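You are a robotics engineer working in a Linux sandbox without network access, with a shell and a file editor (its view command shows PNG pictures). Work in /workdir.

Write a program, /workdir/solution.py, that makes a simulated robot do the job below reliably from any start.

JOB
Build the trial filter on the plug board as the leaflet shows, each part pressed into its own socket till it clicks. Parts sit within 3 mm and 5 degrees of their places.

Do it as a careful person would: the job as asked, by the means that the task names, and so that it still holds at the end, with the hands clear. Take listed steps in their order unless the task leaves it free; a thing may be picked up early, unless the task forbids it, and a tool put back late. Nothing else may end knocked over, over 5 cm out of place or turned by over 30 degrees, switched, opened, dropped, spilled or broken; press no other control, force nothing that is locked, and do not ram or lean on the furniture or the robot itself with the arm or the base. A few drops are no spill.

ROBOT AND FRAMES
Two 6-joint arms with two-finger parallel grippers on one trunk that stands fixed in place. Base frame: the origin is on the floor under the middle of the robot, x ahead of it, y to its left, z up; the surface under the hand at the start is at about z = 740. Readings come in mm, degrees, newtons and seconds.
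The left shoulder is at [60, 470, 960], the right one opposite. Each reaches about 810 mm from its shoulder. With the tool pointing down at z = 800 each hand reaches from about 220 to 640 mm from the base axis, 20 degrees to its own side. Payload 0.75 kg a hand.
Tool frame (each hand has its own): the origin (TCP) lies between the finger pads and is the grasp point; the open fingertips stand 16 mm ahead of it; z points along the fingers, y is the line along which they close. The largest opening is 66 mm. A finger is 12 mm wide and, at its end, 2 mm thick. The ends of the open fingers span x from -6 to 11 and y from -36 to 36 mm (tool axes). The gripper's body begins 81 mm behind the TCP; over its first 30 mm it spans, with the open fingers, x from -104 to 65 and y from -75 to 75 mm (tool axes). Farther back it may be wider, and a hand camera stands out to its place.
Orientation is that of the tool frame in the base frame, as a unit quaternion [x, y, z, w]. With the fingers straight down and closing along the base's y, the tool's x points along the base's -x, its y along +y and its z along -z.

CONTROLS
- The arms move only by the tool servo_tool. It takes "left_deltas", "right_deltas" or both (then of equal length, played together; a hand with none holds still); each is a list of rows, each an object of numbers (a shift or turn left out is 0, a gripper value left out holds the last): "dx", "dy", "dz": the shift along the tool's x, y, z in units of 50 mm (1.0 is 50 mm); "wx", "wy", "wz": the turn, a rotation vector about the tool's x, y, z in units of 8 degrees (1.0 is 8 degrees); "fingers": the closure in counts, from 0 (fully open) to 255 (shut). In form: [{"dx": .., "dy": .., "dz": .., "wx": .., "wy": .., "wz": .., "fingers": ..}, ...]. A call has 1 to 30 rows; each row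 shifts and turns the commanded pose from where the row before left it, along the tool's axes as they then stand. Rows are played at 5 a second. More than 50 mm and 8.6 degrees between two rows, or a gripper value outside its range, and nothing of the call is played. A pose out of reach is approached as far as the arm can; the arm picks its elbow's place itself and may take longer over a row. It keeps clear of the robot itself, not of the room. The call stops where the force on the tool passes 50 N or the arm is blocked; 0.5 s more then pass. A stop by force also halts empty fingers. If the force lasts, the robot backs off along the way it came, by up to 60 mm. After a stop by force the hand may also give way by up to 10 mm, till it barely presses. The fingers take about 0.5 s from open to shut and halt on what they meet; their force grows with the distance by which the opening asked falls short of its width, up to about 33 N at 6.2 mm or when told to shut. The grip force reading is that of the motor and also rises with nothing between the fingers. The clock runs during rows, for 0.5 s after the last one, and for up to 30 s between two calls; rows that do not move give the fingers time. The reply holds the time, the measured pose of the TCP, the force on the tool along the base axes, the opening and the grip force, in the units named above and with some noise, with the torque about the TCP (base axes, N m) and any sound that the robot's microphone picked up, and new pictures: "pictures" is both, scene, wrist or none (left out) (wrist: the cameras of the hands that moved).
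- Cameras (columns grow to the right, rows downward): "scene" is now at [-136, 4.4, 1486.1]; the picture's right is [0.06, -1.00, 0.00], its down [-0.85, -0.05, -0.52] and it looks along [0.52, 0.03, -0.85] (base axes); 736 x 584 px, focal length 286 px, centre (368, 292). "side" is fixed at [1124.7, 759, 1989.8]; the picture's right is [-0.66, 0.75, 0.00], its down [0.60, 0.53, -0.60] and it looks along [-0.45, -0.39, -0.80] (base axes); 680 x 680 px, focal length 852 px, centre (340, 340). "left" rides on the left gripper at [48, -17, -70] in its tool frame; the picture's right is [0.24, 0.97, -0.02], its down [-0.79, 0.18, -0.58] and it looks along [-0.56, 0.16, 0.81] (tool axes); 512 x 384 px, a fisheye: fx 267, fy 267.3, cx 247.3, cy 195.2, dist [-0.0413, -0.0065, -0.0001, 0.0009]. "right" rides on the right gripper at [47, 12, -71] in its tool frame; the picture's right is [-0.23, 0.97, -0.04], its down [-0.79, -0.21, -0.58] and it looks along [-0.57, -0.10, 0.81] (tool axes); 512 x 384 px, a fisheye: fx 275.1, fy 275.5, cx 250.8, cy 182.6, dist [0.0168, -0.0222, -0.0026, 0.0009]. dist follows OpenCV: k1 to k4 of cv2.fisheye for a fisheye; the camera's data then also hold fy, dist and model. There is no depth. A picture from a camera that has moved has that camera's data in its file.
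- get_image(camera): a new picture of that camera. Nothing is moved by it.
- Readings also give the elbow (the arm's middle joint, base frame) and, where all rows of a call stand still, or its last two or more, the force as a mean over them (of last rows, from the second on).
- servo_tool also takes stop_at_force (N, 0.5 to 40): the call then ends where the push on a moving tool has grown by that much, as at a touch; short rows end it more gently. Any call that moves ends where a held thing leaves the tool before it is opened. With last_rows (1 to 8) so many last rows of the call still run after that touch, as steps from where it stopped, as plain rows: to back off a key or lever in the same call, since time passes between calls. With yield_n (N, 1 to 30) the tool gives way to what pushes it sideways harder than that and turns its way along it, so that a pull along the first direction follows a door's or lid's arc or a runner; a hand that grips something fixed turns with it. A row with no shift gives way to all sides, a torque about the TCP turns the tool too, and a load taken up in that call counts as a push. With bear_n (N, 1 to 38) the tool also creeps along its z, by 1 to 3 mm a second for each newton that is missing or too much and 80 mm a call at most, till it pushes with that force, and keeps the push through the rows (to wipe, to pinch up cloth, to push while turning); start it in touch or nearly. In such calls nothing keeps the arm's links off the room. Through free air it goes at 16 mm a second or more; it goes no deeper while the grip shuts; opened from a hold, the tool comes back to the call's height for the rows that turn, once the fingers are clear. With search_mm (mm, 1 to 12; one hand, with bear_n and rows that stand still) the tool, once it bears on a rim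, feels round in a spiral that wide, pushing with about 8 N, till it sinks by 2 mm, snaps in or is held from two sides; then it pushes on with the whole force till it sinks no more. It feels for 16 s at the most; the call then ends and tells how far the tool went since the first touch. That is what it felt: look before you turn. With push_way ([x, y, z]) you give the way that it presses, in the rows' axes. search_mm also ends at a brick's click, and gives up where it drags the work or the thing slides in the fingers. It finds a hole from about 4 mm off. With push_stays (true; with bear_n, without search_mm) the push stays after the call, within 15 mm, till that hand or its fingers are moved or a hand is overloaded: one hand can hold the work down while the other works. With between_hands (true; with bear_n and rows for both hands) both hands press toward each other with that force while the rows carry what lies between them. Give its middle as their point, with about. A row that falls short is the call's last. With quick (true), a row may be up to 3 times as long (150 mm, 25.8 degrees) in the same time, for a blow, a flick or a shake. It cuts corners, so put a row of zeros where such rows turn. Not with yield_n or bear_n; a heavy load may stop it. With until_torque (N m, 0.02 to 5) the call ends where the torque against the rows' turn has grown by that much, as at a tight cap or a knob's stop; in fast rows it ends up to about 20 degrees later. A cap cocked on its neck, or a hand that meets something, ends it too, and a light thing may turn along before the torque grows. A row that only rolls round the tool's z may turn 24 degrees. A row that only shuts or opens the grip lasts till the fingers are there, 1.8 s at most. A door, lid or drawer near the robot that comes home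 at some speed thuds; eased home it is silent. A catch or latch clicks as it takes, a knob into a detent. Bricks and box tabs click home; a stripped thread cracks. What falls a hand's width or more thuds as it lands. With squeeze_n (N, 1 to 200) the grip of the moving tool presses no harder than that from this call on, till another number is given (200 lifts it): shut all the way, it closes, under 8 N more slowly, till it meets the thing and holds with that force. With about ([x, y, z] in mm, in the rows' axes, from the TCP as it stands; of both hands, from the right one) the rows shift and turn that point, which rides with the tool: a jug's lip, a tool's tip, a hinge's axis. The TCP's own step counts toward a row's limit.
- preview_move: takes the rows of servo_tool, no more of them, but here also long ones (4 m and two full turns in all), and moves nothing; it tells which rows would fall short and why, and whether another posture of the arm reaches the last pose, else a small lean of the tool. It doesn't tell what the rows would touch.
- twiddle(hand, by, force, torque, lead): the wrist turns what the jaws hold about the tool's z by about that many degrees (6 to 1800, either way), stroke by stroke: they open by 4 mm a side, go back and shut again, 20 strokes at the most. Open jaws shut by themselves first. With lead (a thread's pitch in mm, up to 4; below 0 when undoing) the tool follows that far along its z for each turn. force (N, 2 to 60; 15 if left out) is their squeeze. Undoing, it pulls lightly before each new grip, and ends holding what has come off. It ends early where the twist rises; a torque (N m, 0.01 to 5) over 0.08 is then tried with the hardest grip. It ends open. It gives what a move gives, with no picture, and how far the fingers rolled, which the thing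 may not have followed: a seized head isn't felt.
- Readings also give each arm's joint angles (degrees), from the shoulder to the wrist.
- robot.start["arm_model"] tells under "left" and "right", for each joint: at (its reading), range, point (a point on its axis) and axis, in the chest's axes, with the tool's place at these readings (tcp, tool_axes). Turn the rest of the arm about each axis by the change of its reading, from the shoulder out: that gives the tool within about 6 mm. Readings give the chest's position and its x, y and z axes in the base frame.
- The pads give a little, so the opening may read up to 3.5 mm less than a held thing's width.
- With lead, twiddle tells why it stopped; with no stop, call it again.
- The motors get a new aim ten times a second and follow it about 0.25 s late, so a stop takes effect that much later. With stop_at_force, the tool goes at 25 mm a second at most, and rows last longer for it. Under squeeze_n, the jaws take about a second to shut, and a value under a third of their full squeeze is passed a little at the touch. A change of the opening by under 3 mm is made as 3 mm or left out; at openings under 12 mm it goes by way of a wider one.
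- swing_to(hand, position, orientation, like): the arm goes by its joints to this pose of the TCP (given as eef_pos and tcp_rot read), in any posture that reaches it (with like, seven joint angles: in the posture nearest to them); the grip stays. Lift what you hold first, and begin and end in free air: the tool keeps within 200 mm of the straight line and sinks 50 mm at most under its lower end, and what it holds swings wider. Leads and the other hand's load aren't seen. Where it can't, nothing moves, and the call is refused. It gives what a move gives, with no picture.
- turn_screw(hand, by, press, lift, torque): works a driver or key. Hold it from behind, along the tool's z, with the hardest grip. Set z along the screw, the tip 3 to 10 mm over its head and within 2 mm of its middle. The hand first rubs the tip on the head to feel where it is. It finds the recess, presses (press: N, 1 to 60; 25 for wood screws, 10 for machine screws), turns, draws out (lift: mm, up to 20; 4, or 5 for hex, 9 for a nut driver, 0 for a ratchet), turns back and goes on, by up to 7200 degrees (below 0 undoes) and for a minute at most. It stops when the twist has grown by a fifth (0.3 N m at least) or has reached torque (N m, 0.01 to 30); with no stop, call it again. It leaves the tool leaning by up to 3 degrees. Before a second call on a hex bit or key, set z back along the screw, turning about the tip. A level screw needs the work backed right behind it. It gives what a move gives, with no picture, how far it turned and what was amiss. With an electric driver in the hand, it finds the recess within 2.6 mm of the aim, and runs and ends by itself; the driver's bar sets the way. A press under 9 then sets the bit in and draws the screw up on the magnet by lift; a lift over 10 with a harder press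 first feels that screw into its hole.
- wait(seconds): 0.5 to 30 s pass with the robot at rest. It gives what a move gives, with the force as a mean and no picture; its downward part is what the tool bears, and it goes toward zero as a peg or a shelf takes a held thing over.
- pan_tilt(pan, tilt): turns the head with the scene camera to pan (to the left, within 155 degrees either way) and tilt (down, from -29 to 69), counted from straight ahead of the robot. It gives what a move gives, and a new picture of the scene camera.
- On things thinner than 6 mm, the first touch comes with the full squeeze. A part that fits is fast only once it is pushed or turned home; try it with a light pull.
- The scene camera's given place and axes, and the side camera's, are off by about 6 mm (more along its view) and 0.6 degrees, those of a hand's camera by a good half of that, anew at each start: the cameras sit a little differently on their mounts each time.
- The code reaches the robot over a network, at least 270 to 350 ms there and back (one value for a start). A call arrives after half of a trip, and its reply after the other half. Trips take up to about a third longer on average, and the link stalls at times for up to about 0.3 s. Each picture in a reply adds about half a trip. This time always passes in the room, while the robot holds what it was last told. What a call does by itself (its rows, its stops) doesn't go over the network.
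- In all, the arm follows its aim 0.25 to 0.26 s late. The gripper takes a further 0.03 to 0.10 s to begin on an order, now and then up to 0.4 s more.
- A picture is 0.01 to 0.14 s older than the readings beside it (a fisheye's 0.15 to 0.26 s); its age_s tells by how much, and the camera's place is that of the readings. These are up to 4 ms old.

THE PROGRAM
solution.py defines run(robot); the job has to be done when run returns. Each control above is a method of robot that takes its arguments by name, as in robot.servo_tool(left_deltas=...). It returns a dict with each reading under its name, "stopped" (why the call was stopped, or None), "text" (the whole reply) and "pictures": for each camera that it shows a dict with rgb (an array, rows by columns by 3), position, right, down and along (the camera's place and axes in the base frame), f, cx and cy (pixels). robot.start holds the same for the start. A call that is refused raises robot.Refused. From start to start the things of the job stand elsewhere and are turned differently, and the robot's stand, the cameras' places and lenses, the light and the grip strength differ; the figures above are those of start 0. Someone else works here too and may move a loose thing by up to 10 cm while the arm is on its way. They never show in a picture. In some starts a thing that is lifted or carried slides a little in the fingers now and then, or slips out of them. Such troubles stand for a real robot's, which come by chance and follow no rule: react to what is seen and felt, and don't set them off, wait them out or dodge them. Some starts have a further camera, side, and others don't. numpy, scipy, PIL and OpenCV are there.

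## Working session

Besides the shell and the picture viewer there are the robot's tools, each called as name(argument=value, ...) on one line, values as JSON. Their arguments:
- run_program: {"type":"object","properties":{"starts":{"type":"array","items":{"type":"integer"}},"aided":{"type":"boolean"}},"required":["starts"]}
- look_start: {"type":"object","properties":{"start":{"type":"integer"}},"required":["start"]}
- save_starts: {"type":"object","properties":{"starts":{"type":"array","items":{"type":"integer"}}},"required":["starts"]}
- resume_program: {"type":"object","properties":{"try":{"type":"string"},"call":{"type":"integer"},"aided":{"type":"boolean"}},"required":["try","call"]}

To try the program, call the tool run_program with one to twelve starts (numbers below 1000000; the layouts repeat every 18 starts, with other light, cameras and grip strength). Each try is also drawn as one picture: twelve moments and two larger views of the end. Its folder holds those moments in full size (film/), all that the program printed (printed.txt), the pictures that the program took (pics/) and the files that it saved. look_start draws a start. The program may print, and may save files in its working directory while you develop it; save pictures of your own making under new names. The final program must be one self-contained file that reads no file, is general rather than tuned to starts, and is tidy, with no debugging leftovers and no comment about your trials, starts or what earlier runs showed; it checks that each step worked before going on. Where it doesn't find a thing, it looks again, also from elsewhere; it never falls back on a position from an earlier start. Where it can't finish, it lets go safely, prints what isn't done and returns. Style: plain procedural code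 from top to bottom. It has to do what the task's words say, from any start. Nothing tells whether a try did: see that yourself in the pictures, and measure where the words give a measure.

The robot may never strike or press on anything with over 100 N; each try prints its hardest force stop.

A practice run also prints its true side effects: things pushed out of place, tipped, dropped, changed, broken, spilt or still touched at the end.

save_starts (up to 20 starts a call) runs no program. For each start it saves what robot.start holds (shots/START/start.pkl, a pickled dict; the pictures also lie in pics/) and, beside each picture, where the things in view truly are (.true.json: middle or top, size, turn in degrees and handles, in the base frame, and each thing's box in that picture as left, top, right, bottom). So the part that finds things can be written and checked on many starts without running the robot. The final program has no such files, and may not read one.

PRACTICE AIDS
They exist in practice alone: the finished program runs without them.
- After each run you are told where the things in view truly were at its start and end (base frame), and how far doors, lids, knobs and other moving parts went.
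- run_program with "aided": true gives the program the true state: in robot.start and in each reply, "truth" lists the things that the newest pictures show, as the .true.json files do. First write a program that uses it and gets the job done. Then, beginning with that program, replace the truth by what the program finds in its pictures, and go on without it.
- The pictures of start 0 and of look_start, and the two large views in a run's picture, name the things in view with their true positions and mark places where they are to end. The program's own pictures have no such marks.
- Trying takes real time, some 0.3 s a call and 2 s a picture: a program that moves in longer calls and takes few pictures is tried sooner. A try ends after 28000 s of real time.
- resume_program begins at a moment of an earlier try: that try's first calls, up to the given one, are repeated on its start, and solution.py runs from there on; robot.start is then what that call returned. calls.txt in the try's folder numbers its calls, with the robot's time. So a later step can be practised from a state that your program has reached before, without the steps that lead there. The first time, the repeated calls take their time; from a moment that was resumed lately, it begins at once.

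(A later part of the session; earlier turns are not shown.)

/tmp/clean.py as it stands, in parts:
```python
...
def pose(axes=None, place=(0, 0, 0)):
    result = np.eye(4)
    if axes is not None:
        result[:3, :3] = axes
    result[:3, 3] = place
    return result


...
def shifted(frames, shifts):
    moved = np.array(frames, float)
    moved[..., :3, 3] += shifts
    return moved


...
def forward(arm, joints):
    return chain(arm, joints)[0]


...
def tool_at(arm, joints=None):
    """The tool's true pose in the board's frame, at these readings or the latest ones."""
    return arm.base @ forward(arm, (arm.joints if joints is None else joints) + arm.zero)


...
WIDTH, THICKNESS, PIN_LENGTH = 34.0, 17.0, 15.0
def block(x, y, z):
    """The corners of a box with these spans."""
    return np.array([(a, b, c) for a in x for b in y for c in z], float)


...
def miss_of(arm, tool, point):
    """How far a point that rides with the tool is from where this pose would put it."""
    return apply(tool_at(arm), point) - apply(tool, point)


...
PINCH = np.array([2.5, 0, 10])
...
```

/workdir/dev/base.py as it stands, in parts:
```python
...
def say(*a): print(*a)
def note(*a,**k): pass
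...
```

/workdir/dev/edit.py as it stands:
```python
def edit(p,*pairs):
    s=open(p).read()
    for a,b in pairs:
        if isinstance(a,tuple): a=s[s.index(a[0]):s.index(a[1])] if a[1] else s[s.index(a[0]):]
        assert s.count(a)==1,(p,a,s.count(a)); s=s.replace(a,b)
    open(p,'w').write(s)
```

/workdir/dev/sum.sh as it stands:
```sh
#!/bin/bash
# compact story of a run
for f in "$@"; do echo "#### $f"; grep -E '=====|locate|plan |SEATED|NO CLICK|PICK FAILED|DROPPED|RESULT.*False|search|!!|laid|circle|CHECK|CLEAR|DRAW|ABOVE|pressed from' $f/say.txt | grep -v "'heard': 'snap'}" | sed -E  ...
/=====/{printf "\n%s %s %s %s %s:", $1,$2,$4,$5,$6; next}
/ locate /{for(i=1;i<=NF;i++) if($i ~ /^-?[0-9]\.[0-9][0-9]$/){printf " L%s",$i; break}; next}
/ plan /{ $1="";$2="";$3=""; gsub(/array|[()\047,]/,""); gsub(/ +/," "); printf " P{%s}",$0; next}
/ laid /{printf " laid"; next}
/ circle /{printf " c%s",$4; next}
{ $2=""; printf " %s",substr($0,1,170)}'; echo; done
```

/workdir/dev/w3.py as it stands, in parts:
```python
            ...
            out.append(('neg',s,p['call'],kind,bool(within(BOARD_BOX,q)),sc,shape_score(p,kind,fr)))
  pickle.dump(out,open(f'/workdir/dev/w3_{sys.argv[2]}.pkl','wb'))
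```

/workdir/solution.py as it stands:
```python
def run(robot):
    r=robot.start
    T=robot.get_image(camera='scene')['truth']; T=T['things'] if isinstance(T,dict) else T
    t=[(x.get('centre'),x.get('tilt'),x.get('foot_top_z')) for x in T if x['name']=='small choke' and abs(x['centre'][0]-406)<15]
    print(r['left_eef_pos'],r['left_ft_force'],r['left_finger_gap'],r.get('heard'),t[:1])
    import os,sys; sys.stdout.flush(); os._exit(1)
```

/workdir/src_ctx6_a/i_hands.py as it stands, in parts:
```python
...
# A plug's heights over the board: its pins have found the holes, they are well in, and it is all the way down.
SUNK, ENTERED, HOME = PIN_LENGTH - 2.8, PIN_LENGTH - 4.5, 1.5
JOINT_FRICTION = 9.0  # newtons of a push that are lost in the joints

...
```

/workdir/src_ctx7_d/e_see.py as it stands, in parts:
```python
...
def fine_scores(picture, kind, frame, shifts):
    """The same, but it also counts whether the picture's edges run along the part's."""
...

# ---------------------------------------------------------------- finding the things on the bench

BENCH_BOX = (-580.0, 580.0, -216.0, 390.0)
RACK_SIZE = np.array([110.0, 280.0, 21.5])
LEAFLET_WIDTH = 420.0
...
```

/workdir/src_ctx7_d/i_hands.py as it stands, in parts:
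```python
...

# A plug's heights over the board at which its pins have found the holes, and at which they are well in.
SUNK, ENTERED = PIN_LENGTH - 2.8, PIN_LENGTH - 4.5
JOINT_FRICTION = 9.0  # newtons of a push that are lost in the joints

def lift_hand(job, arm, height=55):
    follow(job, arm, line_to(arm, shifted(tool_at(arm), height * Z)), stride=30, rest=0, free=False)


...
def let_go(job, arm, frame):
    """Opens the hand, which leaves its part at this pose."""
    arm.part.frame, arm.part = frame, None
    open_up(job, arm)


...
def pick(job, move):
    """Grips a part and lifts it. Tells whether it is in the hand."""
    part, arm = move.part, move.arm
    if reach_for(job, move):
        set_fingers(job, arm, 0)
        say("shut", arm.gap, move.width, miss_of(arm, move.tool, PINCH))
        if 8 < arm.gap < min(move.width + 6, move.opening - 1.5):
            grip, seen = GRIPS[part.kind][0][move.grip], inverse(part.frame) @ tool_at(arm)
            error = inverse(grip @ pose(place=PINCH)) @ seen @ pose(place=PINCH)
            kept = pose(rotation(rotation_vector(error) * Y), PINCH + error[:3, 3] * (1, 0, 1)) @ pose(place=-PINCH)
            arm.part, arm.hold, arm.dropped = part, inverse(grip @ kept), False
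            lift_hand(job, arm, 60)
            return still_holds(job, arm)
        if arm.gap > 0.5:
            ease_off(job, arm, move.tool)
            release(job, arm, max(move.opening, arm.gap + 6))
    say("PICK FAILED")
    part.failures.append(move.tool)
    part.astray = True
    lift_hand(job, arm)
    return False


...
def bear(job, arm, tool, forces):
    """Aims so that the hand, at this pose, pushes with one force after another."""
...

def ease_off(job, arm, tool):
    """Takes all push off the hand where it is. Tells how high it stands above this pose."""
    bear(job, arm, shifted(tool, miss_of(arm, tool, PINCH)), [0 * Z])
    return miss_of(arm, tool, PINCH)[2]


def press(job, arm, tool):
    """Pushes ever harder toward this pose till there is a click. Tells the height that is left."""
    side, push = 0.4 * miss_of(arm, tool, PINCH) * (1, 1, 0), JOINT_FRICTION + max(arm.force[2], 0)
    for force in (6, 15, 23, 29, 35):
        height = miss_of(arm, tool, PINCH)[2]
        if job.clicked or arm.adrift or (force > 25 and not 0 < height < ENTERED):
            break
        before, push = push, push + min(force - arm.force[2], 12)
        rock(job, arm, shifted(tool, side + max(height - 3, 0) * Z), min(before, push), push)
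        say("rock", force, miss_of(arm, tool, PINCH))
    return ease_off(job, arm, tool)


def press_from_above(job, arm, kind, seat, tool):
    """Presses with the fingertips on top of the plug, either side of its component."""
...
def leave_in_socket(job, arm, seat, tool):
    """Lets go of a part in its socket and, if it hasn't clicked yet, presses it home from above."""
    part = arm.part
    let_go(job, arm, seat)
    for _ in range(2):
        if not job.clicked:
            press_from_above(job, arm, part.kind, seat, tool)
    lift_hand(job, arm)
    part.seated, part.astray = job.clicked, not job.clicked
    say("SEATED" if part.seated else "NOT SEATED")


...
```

resume_program(try="024_start1000", call=199, aided=true)

```text
start 1000: the program crashed; ended at 536 s after 1 calls; force stops 0; side effects: none; picture: runs/026_start1000/film.png
truly, at the start (base frame, mm): fuse plug middle [278.0, -224.0, 750.0], turned -155.0 degrees; large choke middle [254.0, -295.0, 750.0], turned 139.0 degrees; small choke middle [317.0, 121.0, 750.0], turned 152.0 degrees; line link middle [303.0, 228.0, 750.0], turned 91.0 degrees; neutral link middle [453.0, -224.0, 760.0], turned 18.0 degrees; large choke middle [385.0, 506.0, 750.0], turned -5.0 degrees; small choke middle [307.0, 357.0, 750.0], turned 157.0 degrees; neutral link middle [570.0, -217.0, 750.0], turned 0.0 degrees; earth link middle [682.0, 368.0, 750.0], turned -103.0 degrees; ferrite plug middle [289.0, 52.0, 750.0], turned -85.0 degrees; earth link middle [537.0, 511.0, 750.0], turned -58.0 degrees; earth link middle [601.0, 246.0, 750.0], turned -21.0 degrees; varistor plug middle [422.0, -374.0, 750.0], turned -85.0 degrees; resistor plug middle [293.0, 519.0, 750.0], turned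 99.0 degrees; film capacitor middle [274.0, -97.0, 750.0], turned 165.0 degrees; film capacitor middle [624.0, 288.0, 750.0], turned -90.0 degrees
truly, at the end (base frame, mm): fuse plug middle [545.0, 218.0, 773.0], turned 88.0 degrees; large choke middle [409.0, 102.0, 785.0], turned 88.0 degrees; small choke middle [406.0, -18.0, 784.0], turned 88.0 degrees; line link middle [535.0, -142.0, 775.0], turned 88.0 degrees; neutral link middle [453.0, -224.0, 760.0], turned 18.0 degrees; large choke middle [541.0, 98.0, 785.0], turned 88.0 degrees; small choke middle [538.0, -22.0, 781.0], turned 88.0 degrees; neutral link middle [570.0, -217.0, 750.0], turned 0.0 degrees; earth link middle [682.0, 368.0, 750.0], turned -103.0 degrees; ferrite plug middle [289.0, 52.0, 750.0], turned -85.0 degrees; earth link middle [537.0, 511.0, 750.0], turned -58.0 degrees; earth link middle [601.0, 246.0, 750.0], turned -21.0 degrees; varistor plug middle [422.0, -374.0, 750.0], turned -85.0 degrees; resistor plug middle [293.0, 519.0, 750.0], turned 99.0 degrees; film capacitor middle [274.0, -97.0, 750.0], turned 165.0 degrees; film capacitor middle [624.0, 288.0, 750.0], turned -90.0 degrees
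[400.9, -15.9, 841.4] [-0.5, 1.1, -1.5] 51.7 None [([406.0, -18.0, 784.0], 0, [756.0, 811.0])]
```

resume_program(try="024_start1000", call=197, aided=true)

```text
start 1000: the program crashed; ended at 533 s after 1 calls; force stops 0; side effects: filter small is still touched; picture: runs/027_start1000/film.png
truly, at the start (base frame, mm): fuse plug middle [278.0, -224.0, 750.0], turned -155.0 degrees; large choke middle [254.0, -295.0, 750.0], turned 139.0 degrees; small choke middle [317.0, 121.0, 750.0], turned 152.0 degrees; line link middle [303.0, 228.0, 750.0], turned 91.0 degrees; neutral link middle [453.0, -224.0, 760.0], turned 18.0 degrees; large choke middle [385.0, 506.0, 750.0], turned -5.0 degrees; small choke middle [307.0, 357.0, 750.0], turned 157.0 degrees; neutral link middle [570.0, -217.0, 750.0], turned 0.0 degrees; earth link middle [682.0, 368.0, 750.0], turned -103.0 degrees; ferrite plug middle [289.0, 52.0, 750.0], turned -85.0 degrees; earth link middle [537.0, 511.0, 750.0], turned -58.0 degrees; earth link middle [601.0, 246.0, 750.0], turned -21.0 degrees; varistor plug middle [422.0, -374.0, 750.0], turned -85.0 degrees; resistor plug middle [293.0, 519.0, 750.0], turned 99.0 degrees; film capacitor middle [274.0, -97.0, 750.0], turned 165.0 degrees; film capacitor middle [624.0, 288.0, 750.0], turned -90.0 degrees
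truly, at the end (base frame, mm): fuse plug middle [545.0, 218.0, 773.0], turned 88.0 degrees; large choke middle [409.0, 102.0, 785.0], turned 88.0 degrees; small choke middle [406.0, -18.0, 784.0], turned 88.0 degrees; line link middle [535.0, -142.0, 775.0], turned 88.0 degrees; neutral link middle [453.0, -224.0, 760.0], turned 18.0 degrees; large choke middle [541.0, 98.0, 785.0], turned 88.0 degrees; small choke middle [538.0, -22.0, 781.0], turned 88.0 degrees; neutral link middle [570.0, -217.0, 750.0], turned 0.0 degrees; earth link middle [682.0, 368.0, 750.0], turned -103.0 degrees; ferrite plug middle [289.0, 52.0, 750.0], turned -85.0 degrees; earth link middle [537.0, 511.0, 750.0], turned -58.0 degrees; earth link middle [601.0, 246.0, 750.0], turned -21.0 degrees; varistor plug middle [422.0, -374.0, 750.0], turned -85.0 degrees; resistor plug middle [293.0, 519.0, 750.0], turned 99.0 degrees; film capacitor middle [274.0, -97.0, 750.0], turned 165.0 degrees; film capacitor middle [624.0, 288.0, 750.0], turned -90.0 degrees
[402.9, -15.6, 788.2] [-0.4, 0.6, -0.1] 32.7 None [([406.0, -18.0, 784.0], 1, [756.0, 811.0])]
```

```bash
cd /workdir; python3 - <<'E'
import sys; sys.path.insert(0,'/workdir/dev')
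from base import *
import re
R=[]
for f in sorted(glob.glob('runs/02[23]_*/say.txt')):
    last=None
    for l in open(f):
        if ' bear ' in l:
            v=[np.array(x.split(),float) for x in re.findall(r'\[([-\d. e]+)\]',l)]
            if not v[0].any() and last is not None: R.append((-last[0][2],last[3][2],last[1][2],v[3][2],v[1][2]))
            last=v
R=np.array(R); P=[0,1,5,50,95,99,100]
print('F after',np.percentile(R[:,3],P),'rise',np.percentile(R[:,4],P),'slope',np.percentile((R[:,1]-R[:,3])/R[:,0],P),'F before',np.percentile(R[:,1],P))
E
python3 - <<'E'
import sys; sys.path.insert(0,'/workdir/dev')
from edit import edit
edit('/workdir/src/i_hands.py',
('''def ease_off(job, arm, tool):
    """Takes all push off the hand where it is. Tells how high it stands above this pose."""
    bear(job, arm, shifted(tool, miss_of(arm, tool, PINCH)), [0 * Z])
    return miss_of(arm, tool, PINCH)[2]
''','''def ease_off(job, arm, tool, push):
    """Takes a push off the hand where it is, bit by bit and not quite all, so that it never pulls."""
    here = shifted(tool, miss_of(arm, tool, PINCH))
    for _ in range(3):
        push -= 0.8 * (arm.force[2] - 4)
        bear(job, arm, here, [-push * Z])
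        if arm.force[2] < 8:
            break
'''),
('''    return ease_off(job, arm, tool)
''','''    ease_off(job, arm, tool, arm.force[2] if arm.adrift else push)
    return miss_of(arm, tool, PINCH)[2]
'''),
('''    side, push = 0.4 * miss_of(arm, tool, PINCH) * (1, 1, 0), JOINT_FRICTION + max(arm.force[2], 0)
''','''    side, push = 0.4 * miss_of(arm, tool, PINCH) * (1, 1, 0), JOINT_FRICTION + max(arm.force[2], 0)
'''),
('''            ease_off(job, arm, move.tool)
''','''            bear(job, arm, tool_at(arm), [0 * Z])
'''),
('''SUNK, ENTERED = PIN_LENGTH - 2.8, PIN_LENGTH - 4.5
''','''SUNK, ENTERED, HOME = PIN_LENGTH - 2.8, PIN_LENGTH - 4.5, 1.5
'''),
('''at which its pins have found the holes, and at which they are well in.''','''at which its pins have found the holes, are well in, and are home.'''),
('''    """Lets go of a part in its socket and, if it hasn't clicked yet, presses it home from above."""
    part = arm.part
    let_go(job, arm, seat)
    for _ in range(2):
        if not job.clicked:
            press_from_above(job, arm, part.kind, seat, tool)
    lift_hand(job, arm)
    part.seated, part.astray = job.clicked, not job.clicked
''','''    """Lets go of a part in its socket and, if it hasn't clicked or still stands proud, presses it home from above."""
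    part = arm.part
    let_go(job, arm, seat)
    part.seated = job.clicked
    for _ in range(2):
        if part.seated and height_in_socket(snap(job, arm), part.kind, seat) < HOME:
            break
        job.clicked = False
        press_from_above(job, arm, part.kind, seat, tool)
        part.seated |= job.clicked
    lift_hand(job, arm)
    part.astray = not part.seated
'''))
edit('/workdir/src/e_see.py',
('''

# ---------------------------------------------------------------- finding the things on the bench
''','''

def height_in_socket(picture, kind, seat):
    """How far a part that is seen from near by stands above its seat."""
    shifts = block((-0.5, 0, 0.5), (0,), np.arange(-2, 9, 0.2)) @ seat[:3, :3].T
    say("HEIGHT", float(shifts[fine_scores(picture, kind, seat, shifts).argmax(), 2]), float(fine_scores(picture, kind, seat, shifts).max()))
    note("fit", what="height", kind=kind, frame=seat, score=0)
    return shifts[fine_scores(picture, kind, seat, shifts).argmax(), 2]


# ---------------------------------------------------------------- finding the things on the bench
'''))
E
cat > dev/e32.py <<'E'

# ---- experiment: pull some parts up after the click; log the true height
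import random as _rd
_leave0=leave_in_socket
def leave_in_socket(job,arm,seat,tool):
    if job.clicked and _rd.random()<0.35:
        h=miss_of(arm,tool,PINCH)
        for f in (0,4,8,12,16,20):
            bear(job,arm,shifted(tool,h),[f*Z])
            if miss_of(arm,tool,PINCH)[2]-h[2]>1.3: break
        say("PULLED",float(miss_of(arm,tool,PINCH)[2]-h[2]))
        bear(job,arm,tool_at(arm),[0*Z])
    _leave0(job,arm,seat,tool)
_snap0=snap
def snap(job,arm,reply=None):
    if reply: return _snap0(job,arm,reply)
    r=job.robot.get_image(camera=arm.name); T=r['truth']; T=T['things'] if isinstance(T,dict) else T
    p=forward(arm,arm.joints+arm.zero)[:3,3]
    say("TRUE",[(x['name'],x['foot_top_z'][0],x['tilt']) for x in T if np.linalg.norm(np.array(x['centre'][:2])-p[:2])<24])
    return _snap0(job,arm,r)
E
python3 dev/final.py /tmp/clean.py; ./mk.sh dev/e32.py
```

```text
F after [-15.1  -10.56  -8.2   -1.9    4.3    6.96  19.  ] rise [-2.3  -0.63 -0.4   0.1   0.6   1.    1.3 ] slope [0.19 0.47 0.62 0.87 1.13 1.26  nan] F before [-4.8   5.67 11.02 19.6  30.62 36.22 38.  ]
unused globals {'_'}
UNDEFINED in withdraw {'refusal'}
UNDEFINED in run {'refusal'}
2035 lines; long: []<stdin>:13: RuntimeWarning: divide by zero encountered in divide
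numpy/lib/_function_base_impl.py:4671: RuntimeWarning: invalid value encountered in subtract
  diff_b_a = subtract(b, a)
```

```bash
cd /workdir && ls && ls src dev && cat dev/e32.py && cat src/i_hands.py
```

```text
__pycache__
dev
dump.py
final_v1.py
m.png
m1.png
m2.png
mk.sh
mont.py
pics
runs
shots
solution.py
src
src_ctx5_a
src_ctx6_a
src_ctx7_a
src_ctx7_b
src_ctx7_c
src_ctx7_d
start0
dev:
base.py
boards.pkl
cal.pkl
close.pkl
col10.pkl
col14.pkl
col20.pkl
e1.py
e10.py
e11.py
e12.py
e2.py
e20.py
e3.py
e30.py
e31.py
e32.py
e4.py
e5.py
e6.py
e7.py
e8.py
e9.py
edit.py
final.py
fits.py
gt.pkl
gt.py
held.pkl
ins.sh
mounts.pkl
odd.sh
seg.sh
sum.sh
t1.py
t10.py
t11.py
t12.py
t13.py
t14.py
t15.py
t16.py
t17.py
t18.py
t19.py
t2.py
t20.py
t21.py
t22.py
t23.py
t24.py
t25.py
t26.py
t3.py
t4.py
t5.py
t6.py
t7.py
t8.py
t9.py
u1.py
u2.py
u3.py
u4.py
u5.py
u6.py
u7.py
u8.py
u9.py
v1.py
v2.py
v3.py
v4.py
v5.py
v6.py
v7.py
v8.py
v9.py
w1.py
w2.py
w3.py
w3_15.pkl
w3_24.pkl
w4.py
w5.py
w6.py
w7.py
w8.py
w9.py
wrap.py
x0.py
x1.py
x2.py
x3.py
x4.py
x5.py
x6.py

src:
a_geom.py
b_kin.py
c_board.py
d_parts.py
e_see.py
f_move.py
g_plan.py
h_look.py
i_hands.py
j_job.py

# ---- experiment: pull some parts up after the click; log the true height
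import random as _rd
_leave0=leave_in_socket
def leave_in_socket(job,arm,seat,tool):
    if job.clicked and _rd.random()<0.35:
        h=miss_of(arm,tool,PINCH)
        for f in (0,4,8,12,16,20):
            bear(job,arm,shifted(tool,h),[f*Z])
            if miss_of(arm,tool,PINCH)[2]-h[2]>1.3: break
        say("PULLED",float(miss_of(arm,tool,PINCH)[2]-h[2]))
        bear(job,arm,tool_at(arm),[0*Z])
    _leave0(job,arm,seat,tool)
_snap0=snap
def snap(job,arm,reply=None):
    if reply: return _snap0(job,arm,reply)
    r=job.robot.get_image(camera=arm.name); T=r['truth']; T=T['things'] if isinstance(T,dict) else T
    p=forward(arm,arm.joints+arm.zero)[:3,3]
    say("TRUE",[(x['name'],x['foot_top_z'][0],x['tilt']) for x in T if np.linalg.norm(np.array(x['centre'][:2])-p[:2])<24])
    return _snap0(job,arm,r)


# ---------------------------------------------------------------- picking up, laying down and plugging in

# A plug's heights over the board at which its pins have found the holes, are well in, and are home.
SUNK, ENTERED, HOME = PIN_LENGTH - 2.8, PIN_LENGTH - 4.5, 1.5
JOINT_FRICTION = 9.0  # newtons of a push that are lost in the joints


def lift_hand(job, arm, height=55):
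    follow(job, arm, line_to(arm, shifted(tool_at(arm), height * Z)), stride=30, rest=0, free=False)


def outward_axes(arm):
    """The level ways from an arm's shoulder toward its hand, and across that."""
    outward = unit((tool_at(arm)[:3, 3] - apply(arm.base, arm.shoulder)) * (1, 1, 0))
    return np.array([outward, np.cross(Z, outward)])


def against_skid(arm, tool, purpose):
    """This pose, shifted against the way in which the hand has lately strayed on its way down."""
    return shifted(tool, -arm.skids[purpose] @ outward_axes(arm))


def learn_skid(arm, purpose, miss):
    arm.skids[purpose] = np.clip(arm.skids[purpose] + 0.3 * np.clip(outward_axes(arm) @ miss, -4, 4), -3.5, 3.5)


def set_fingers(job, arm, gap):
    play(job, arm, [arm.aim], gap=gap)


def release(job, arm, gap):
    """Opens the fingers this far, and farther as long as something is wedged between them."""
    set_fingers(job, arm, gap)
    while gap + 1 < arm.gap < WIDE_OPEN - 2:
        gap = arm.gap + 7
        set_fingers(job, arm, gap)


def open_up(job, arm):
    """Opens the fingers till they are as clear as can be of the part between them and of its neighbours."""
    boxes, tool = obstacles(job), tool_at(arm)[None]
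    gaps = np.minimum(arm.gap + np.arange(7, 20, 2), WIDE_OPEN)
    release(job, arm, min(gaps, key=lambda gap: risk(boxes, tool, hand_balls(arm, gap))[0]))


def let_go(job, arm, frame):
    """Opens the hand, which leaves its part at this pose."""
    arm.part.frame, arm.part = frame, None
    open_up(job, arm)


def still_holds(job, arm):
    """Whether the part is still between the fingers; if not, it is taken to lie below them."""
    if arm.part and (arm.gap < 2 or arm.dropped):
        place = tool_at(arm)[:3, 3]
        say("DROPPED", place)
        arm.part.frame = centred(arm.part.kind, LYING, (*place[:2], ground(job, place) + THICKNESS / 2))
        arm.part.astray, arm.part = True, None
    return arm.part is not None


def reach_for(job, move):
    """Brings the open fingers down round a part. Tells whether they got there."""
    arm, tool = move.arm, move.tool
    near = shifted(tool, 26 * unit(Z - tool[2, 1] * tool[:3, 1]))
    over = shifted(near, 29 * Z)
    travel(job, arm, joints_for(arm, over), line_to(arm, near, over), gap=move.opening)
    if not arm.adrift:
        settle(job, arm, near, (1.5, min(2, 0.2 * (move.opening - move.width)), 2), tool[:3, :3])
    if not arm.adrift:
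        follow(job, arm, line_to(arm, against_skid(arm, tool, "pick")), stride=10, free=False)
        learn_skid(arm, "pick", miss_of(arm, tool, PINCH))
    say("reached", miss_of(arm, tool, PINCH), arm.force)
    for _ in range(3):
        if arm.adrift or arm.force[2] > 12 or not 2 < miss_of(arm, tool, PINCH)[2] < (12 if arm.force[2] < 7 else 6):
            break
        settle(job, arm, tool, (2.5, 2.5, 2), tries=1)
    return not arm.adrift and miss_of(arm, tool, PINCH)[2] < 6


def pick(job, move):
    """Grips a part and lifts it. Tells whether it is in the hand."""
    part, arm = move.part, move.arm
    if reach_for(job, move):
        set_fingers(job, arm, 0)
        say("shut", arm.gap, move.width, miss_of(arm, move.tool, PINCH))
        if 8 < arm.gap < min(move.width + 6, move.opening - 1.5):
            grip, seen = GRIPS[part.kind][0][move.grip], inverse(part.frame) @ tool_at(arm)
            error = inverse(grip @ pose(place=PINCH)) @ seen @ pose(place=PINCH)
            kept = pose(rotation(rotation_vector(error) * Y), PINCH + error[:3, 3] * (1, 0, 1)) @ pose(place=-PINCH)
            arm.part, arm.hold, arm.dropped = part, inverse(grip @ kept), False
            lift_hand(job, arm, 60)
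            return still_holds(job, arm)
        if arm.gap > 0.5:
            bear(job, arm, tool_at(arm), [0 * Z])
            release(job, arm, max(move.opening, arm.gap + 6))
    say("PICK FAILED")
    part.failures.append(move.tool)
    part.astray = True
    lift_hand(job, arm)
    return False


def lay_down(job, arm, rest):
    """Lays the held part down at a resting place, or with none back where it came from."""
    rest = arm.part.frame if rest is None else rest
    tool = rest @ inverse(arm.hold)
    over = shifted(tool, 50 * Z)
    travel(job, arm, joints_for(arm, over), line_to(arm, shifted(tool, 12 * Z), over))
    if still_holds(job, arm):
        follow(job, arm, line_to(arm, shifted(tool, -2 * Z)), stride=8, free=False)
        say("laid", miss_of(arm, tool, PINCH))
        arm.part.detours += 1
        let_go(job, arm, rest)
        lift_hand(job, arm)


def put_away(job, arm, seat=None):
    """Lays the held part down at a free place, if possible one from which it can go on to its socket."""
    if still_holds(job, arm):
        boxes, kind = obstacles(job), arm.part.kind
        rests, values = resting_places(job, boxes, kind)
        if seat is not None:
            values = values + np.minimum(onward_costs(job, boxes, kind, rests, seat), 5)
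        lay_down(job, arm, best_rest(arm, boxes, rests, values, inverse(arm.hold), arm.gap)[1])


def see_held(arm, picture):
    """The held part's pose in the tool's frame, after its score."""
    expected = picture["tool"] @ arm.hold
    score, frame = held_pose(picture, arm.part.kind, expected)
    say("held", float(score), offset(inverse(picture["tool"]) @ frame @ pose(place=11 * Z), arm.hold @ pose(place=11 * Z)) * [1, 1, 1, 57, 57, 57])
    note("fit", what="held", kind=arm.part.kind, frame=frame, score=score, expected=expected)
    return score, inverse(tool_at(arm)) @ frame


def bear(job, arm, tool, forces):
    """Aims so that the hand, at this pose, pushes with one force after another."""
    joints = joints_for(arm, tool)
    lever = joint_levers(arm, joints, apply(tool, PINCH))[:3]
    arm.ways = np.zeros(6)
    aims = [joints + lead(arm, joints, arm.ways) + force @ lever / STIFFNESS for force in forces]
    play(job, arm, [*np.linspace(arm.aim, aims[0], 4)[1:-1], *aims])
    say("   bear", forces[-1], "miss", miss_of(arm, tool, PINCH), np.degrees(offset(tool_at(arm), tool)[3:]), "F", arm.force)


def find_holes(job, arm, tool, tips):
    """Lowers the pins onto the board and feels round a little. Tells whether they sank."""
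    aimed = against_skid(arm, tool, "plug")
    follow(job, arm, line_to(arm, shifted(aimed, 21 * Z)), stride=6, free=False)
    settle(job, arm, shifted(aimed, 20 * Z), (0.65, 0.65, 3.2), point=tips)
    say("hover", miss_of(arm, aimed, tips), arm.force, arm.skids["plug"])
    start = miss_of(arm, aimed, tips)
    follow(job, arm, line_to(arm, shifted(aimed, 6 * Z)), stride=4, free=False)
    say("down", miss_of(arm, tool, tips), arm.force)
    learn_skid(arm, "plug", 0.6 * (miss_of(arm, tool, tips) - start))
    for radius in (1.5, 3):
        if miss_of(arm, tool, tips)[2] < SUNK or arm.adrift:
            break
        middle = shifted(aimed, 6 * Z - 0.5 * miss_of(arm, tool, tips) * (1, 1, 0))
        circle = [joints_for(arm, shifted(middle, radius * turn(Z, angle) @ X)) for angle in range(0, 400, 30)]
        follow(job, arm, circle, stride=1.5, free=False)
        say("circle", radius, miss_of(arm, tool, tips), arm.force)
    return miss_of(arm, tool, tips)[2] < SUNK and not arm.adrift


def rock(job, arm, tool, first, last):
    """Rocks the hand a little at this pose while its downward push goes from one force to another."""
    pushes = np.interp(range(8), (-1, 4), (first, last))
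    bear(job, arm, tool, [3.5 * turn(Z, 60 * k) @ X - push * Z for k, push in enumerate(pushes)] + [-last * Z])


def ease_off(job, arm, tool, push):
    """Takes a push off the hand where it is, bit by bit and not quite all, so that it never pulls."""
    here = shifted(tool, miss_of(arm, tool, PINCH))
    for _ in range(3):
        push -= 0.8 * (arm.force[2] - 4)
        bear(job, arm, here, [-push * Z])
        if arm.force[2] < 8:
            break


def press(job, arm, tool):
    """Pushes ever harder toward this pose till there is a click. Tells the height that is left."""
    side, push = 0.4 * miss_of(arm, tool, PINCH) * (1, 1, 0), JOINT_FRICTION + max(arm.force[2], 0)
    for force in (6, 15, 23, 29, 35):
        height = miss_of(arm, tool, PINCH)[2]
        if job.clicked or arm.adrift or (force > 25 and not 0 < height < ENTERED):
            break
        before, push = push, push + min(force - arm.force[2], 12)
        rock(job, arm, shifted(tool, side + max(height - 3, 0) * Z), min(before, push), push)
        say("rock", force, miss_of(arm, tool, PINCH))
    ease_off(job, arm, tool, arm.force[2] if arm.adrift else push)
    return miss_of(arm, tool, PINCH)[2]


def press_from_above(job, arm, kind, seat, tool):
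    """Presses with the fingertips on top of the plug, either side of its component."""
    height, component = SHAPES[kind]
    tips = apply(tool, block(FINGER[-1, 1:3], (0,), FINGER[-1, :1]))
    lowest = np.average(tips, axis=0, weights=np.exp(tips[0, 2] - tips[:, 2]))
    tool = shifted(tool, apply(seat, height * Z) - lowest)
    follow(job, arm, line_to(arm, shifted(tool, 14 * Z)), stride=8, free=False)
    settle(job, arm, shifted(tool, 14 * Z), (0.8, 1.5, 3), seat[:3, :3])
    set_fingers(job, arm, 22 if component is None else min(max(22, np.ptp(component[:, 0]) + 0.5), 29))
    follow(job, arm, line_to(arm, shifted(tool, 3 * Z)), stride=4, free=False)
    say("ABOVE", miss_of(arm, tool, PINCH), arm.gap, arm.force)
    press(job, arm, tool)
    say("pressed from above", arm.gap, job.clicked)
    open_up(job, arm)


def leave_in_socket(job, arm, seat, tool):
    """Lets go of a part in its socket and, if it hasn't clicked or still stands proud, presses it home from above."""
    part = arm.part
    let_go(job, arm, seat)
    part.seated = job.clicked
    for _ in range(2):
        if part.seated and height_in_socket(snap(job, arm), part.kind, seat) < HOME:
            break
        job.clicked = False
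        press_from_above(job, arm, part.kind, seat, tool)
        part.seated |= job.clicked
    lift_hand(job, arm)
    part.astray = not part.seated
    say("SEATED" if part.seated else "NOT SEATED")


def plug_in(job, arm, seat):
    """Takes the held part to its socket and presses it in; where its pins don't enter, lays it down again."""
    part, boxes = arm.part, obstacles(job)
    seats = seat @ FLIPS
    seat = seats[hand_costs(arm, boxes, seats @ inverse(arm.hold), arm.gap + 4).argmin()]
    tool = seat @ inverse(arm.hold)
    over = shifted(tool, 70 * Z)
    reply = travel(job, arm, joints_for(arm, over), line_to(arm, shifted(tool, 28 * Z), over), rest=3, pictures="wrist")
    for aside in (0, 0, 0.9, -0.9, 1.8, -1.8):
        if not still_holds(job, arm):
            return
        score, hold = see_held(arm, snap(job, arm, reply))
        tool, tips = seat @ inverse(hold), apply(hold, -PIN_LENGTH * Z)
        if score < 0.5 or hand_costs(arm, boxes, tool[None], arm.gap, rise=25)[0] > TOO_COSTLY:
            break
        job.clicked = False
        if find_holes(job, arm, shifted(tool, aside * seat[:3, 1]), tips):
            height = press(job, arm, tool)
            say("clicked" if job.clicked else "NO CLICK", float(height))
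            if (job.clicked or height < ENTERED) and still_holds(job, arm):
                leave_in_socket(job, arm, seat, tool)
                return
        reply = follow(job, arm, line_to(arm, shifted(tool, 32 * Z)), stride=10, rest=3, free=False, pictures="wrist")
    lift_hand(job, arm)
    put_away(job, arm, seat)
    part.astray = True
```

```bash
cd /workdir && grep -n "def height_in_socket" -A25 src/*.py; grep -n "def fine_scores" -A40 src/*.py; cat mk.sh; cat dev/odd.sh; tail -30 solution.py
```

```text
src/e_see.py:310:def height_in_socket(picture, kind, seat):
src/e_see.py-311-    """How far a part that is seen from near by stands above its seat."""
src/e_see.py-312-    shifts = block((-0.5, 0, 0.5), (0,), np.arange(-2, 9, 0.2)) @ seat[:3, :3].T
src/e_see.py-313-    say("HEIGHT", float(shifts[fine_scores(picture, kind, seat, shifts).argmax(), 2]), float(fine_scores(picture, kind, seat, shifts).max()))
src/e_see.py-314-    note("fit", what="height", kind=kind, frame=seat, score=0)
src/e_see.py-315-    return shifts[fine_scores(picture, kind, seat, shifts).argmax(), 2]
src/e_see.py-316-
src/e_see.py-317-
src/e_see.py-318-# ---------------------------------------------------------------- finding the things on the bench
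src/e_see.py-319-
src/e_see.py-320-BENCH_BOX = (-580.0, 580.0, -216.0, 390.0)
src/e_see.py-321-RACK_SIZE = np.array([110.0, 280.0, 21.5])
src/e_see.py-322-LEAFLET_WIDTH = 420.0
src/e_see.py-323-FAINT, SURE = 0.25, 0.55
src/e_see.py-324-# Till they are measured: the tone of the board's grey, and that of the bench's green mat against it.
src/e_see.py-325-USUAL_GREY, USUAL_MAT = 5.3 * Z, np.array([-0.35, -0.2, -0.55])
src/e_see.py-326-
src/e_see.py-327-
src/e_see.py-328-def within(box, points, margin=0.0):
src/e_see.py-329-    x, y = points[..., 0], points[..., 1]
src/e_see.py-330-    return (x > box[0] - margin) & (x < box[1] + margin) & (y > box[2] - margin) & (y < box[3] + margin)
src/e_see.py-331-
src/e_see.py-332-
src/e_see.py-333-def tones_at(picture, points):
src/e_see.py-334-    pixels = project(picture, apply(inverse(picture["pose"]), points))
src/e_see.py-335-    return sample(picture["tones"], pixels[sample(picture["clear"], pixels) > 0.9])
src/e_see.py:161:def fine_scores(picture, kind, frame, shifts):
src/e_see.py-162-    """The same, but it also counts whether the picture's edges run along the part's."""
src/e_see.py-163-    view = inverse(picture["pose"])
src/e_see.py-164-    points, normals, groups = outline(kind, inverse(view @ frame)[:3, 3])
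src/e_see.py-165-    points, beside = apply(view @ frame, [points, points + 0.3 * normals])
src/e_see.py-166-    across = unit(project(picture, beside) - project(picture, points))
src/e_see.py-167-    pixels = project(picture, points + (shifts @ view[:3, :3].T)[:, None])
src/e_see.py-168-    fits = np.max([np.sum(sample(picture["edges"], pixels + k * across) * doubled(across), 2) for k in (-1, 0, 1)], 0)
src/e_see.py-169-    seen = sample(picture["clear"], pixels) * EDGE_WEIGHTS[groups]
src/e_see.py-170-    sharpness = np.sum(np.minimum(fits, 1) * seen, 1) / np.maximum(seen.sum(1), 0.5 * len(points))
src/e_see.py-171-    return 0.7 * rough_scores(picture, kind, frame, shifts) + 0.55 * sharpness - 0.22
src/e_see.py-172-
src/e_see.py-173-
src/e_see.py-174-def centred(kind, axes, place):
src/e_see.py-175-    """The pose of a part with the middle of its plug at this place."""
src/e_see.py-176-    return pose(axes, place) @ pose(place=-SHAPES[kind][0] / 2 * Z)
src/e_see.py-177-
src/e_see.py-178-
src/e_see.py-179-def middle_of(kind, frame):
src/e_see.py-180-    return apply(frame, SHAPES[kind][0] / 2 * Z)
src/e_see.py-181-
src/e_see.py-182-
src/e_see.py-183-def spun(kind, frame, angle):
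src/e_see.py-184-    return centred(kind, turn(Z, angle) @ frame[:3, :3], middle_of(kind, frame))
src/e_see.py-185-
src/e_see.py-186-
src/e_see.py-187-def best_pose(pictures, kind, frames, shifts, scorer):
src/e_see.py-188-    """The best of these poses with any of these shifts."""
src/e_see.py-189-    scores = np.mean([[scorer(picture, kind, frame, shifts) for frame in frames] for picture in pictures], 0)
src/e_see.py-190-    i, j = np.unravel_index(scores.argmax(), scores.shape)
src/e_see.py-191-    return shifted(frames[i], shifts[j])
src/e_see.py-192-
src/e_see.py-193-
src/e_see.py-194-def score_of(pictures, kind, frame):
src/e_see.py-195-    """How well a part fits the two pictures that it fits best; something may hide it in others."""
src/e_see.py-196-    return np.mean(sorted(fine_scores(picture, kind, frame, np.zeros((1, 3)))[0] for picture in pictures)[-2:])
src/e_see.py-197-
src/e_see.py-198-
src/e_see.py-199-def plug_colour(pictures, kind, frame):
src/e_see.py-200-    """The colour of the plug's face that is turned most to each camera, clear of its label."""
src/e_see.py-201-    half = np.array([WIDTH, THICKNESS, SHAPES[kind][0]]) / 2
#!/bin/bash
# usage: mk.sh [experiment files]  -> dev build of solution.py
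cd /workdir; cat src/*.py "$@" dev/wrap.py > solution.py; python3 -m py_compile solution.py
#!/bin/bash
# only the sockets with something unusual
for f in "$@"; do echo "## $(basename $f) seated $(grep -c '] SEATED' $f/say.txt) snaps $(grep -c "heard.*snap" $f/say.txt) hovers $(grep -c '] hover' $f/say.txt) laid $(grep -c '] laid' $f/say.txt)"; dev/sum.sh $f | grep -E 'NO CLICK|PICK FAILED|DROPPED|RESULT|search|!!|CHECK|CLEAR|NOT SEATED' | sed -E 's/\(array\(//g; s/array//g; s/[()]//g; s/ +/ /g' | cut -c1-${W:-420}; done
class _Log:
    def __init__(s,robot):
        s._r=robot; s.start=robot.start; s.Refused=robot.Refused; s.n=0; s.f=open('log.pkl','wb'); s.t=0; s.np=0
        s._put('start',{},robot.start)
    def _put(s,name,kw,r):
        r2=dict(r); r2['pictures']={k:{a:b for a,b in p.items() if a!='rgb'} for k,p in r.get('pictures',{}).items()}
        for p in r.get('pictures',{}).values(): p['call']=s.n; s.np+=1
        s.t=r.get('time',s.t)
        _pk.dump((s.n,name,kw,r2,_tm.time()),s.f); s.f.flush()
    def __getattr__(s,name):
        def call(**kw):
            if s.t>globals().get('TIME_CAP',2600): raise RuntimeError('time cap')
            r=getattr(s._r,name)(**kw); s.n+=1; s._put(name,kw,r)
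            x={k:v for k,v in r.items() if v and not k.startswith(('left_','right_','left joints','right joints','chest','head','pictures','text','time','taken','stops so far','stopped in'))}
            if x: say('!!',x)
            return r
        return call
_L=None
def note(tag,**kw):
    _pk.dump((_L.n,'note',tag,kw,_tm.time()),_L.f)
def say(*a):
    with np.printoptions(precision=1,suppress=True,linewidth=200):
        open('say.txt','a').write(f'[{_L.n} {_L.t:.0f}s] '+' '.join(f'{x:.2f}' if isinstance(x,float) else str(x) for x in a)+'\n')
_run=run
def run(robot):
    global _L
    _L=_Log(robot); t=_tm.time()
    try: _run(_L)
    except Exception: print(_tb.format_exc()[-900:])
    print(f'calls {_L.n} pics {_L.np} real {_tm.time()-t:.0f}s cpu {_tm.process_time():.0f}s')
```

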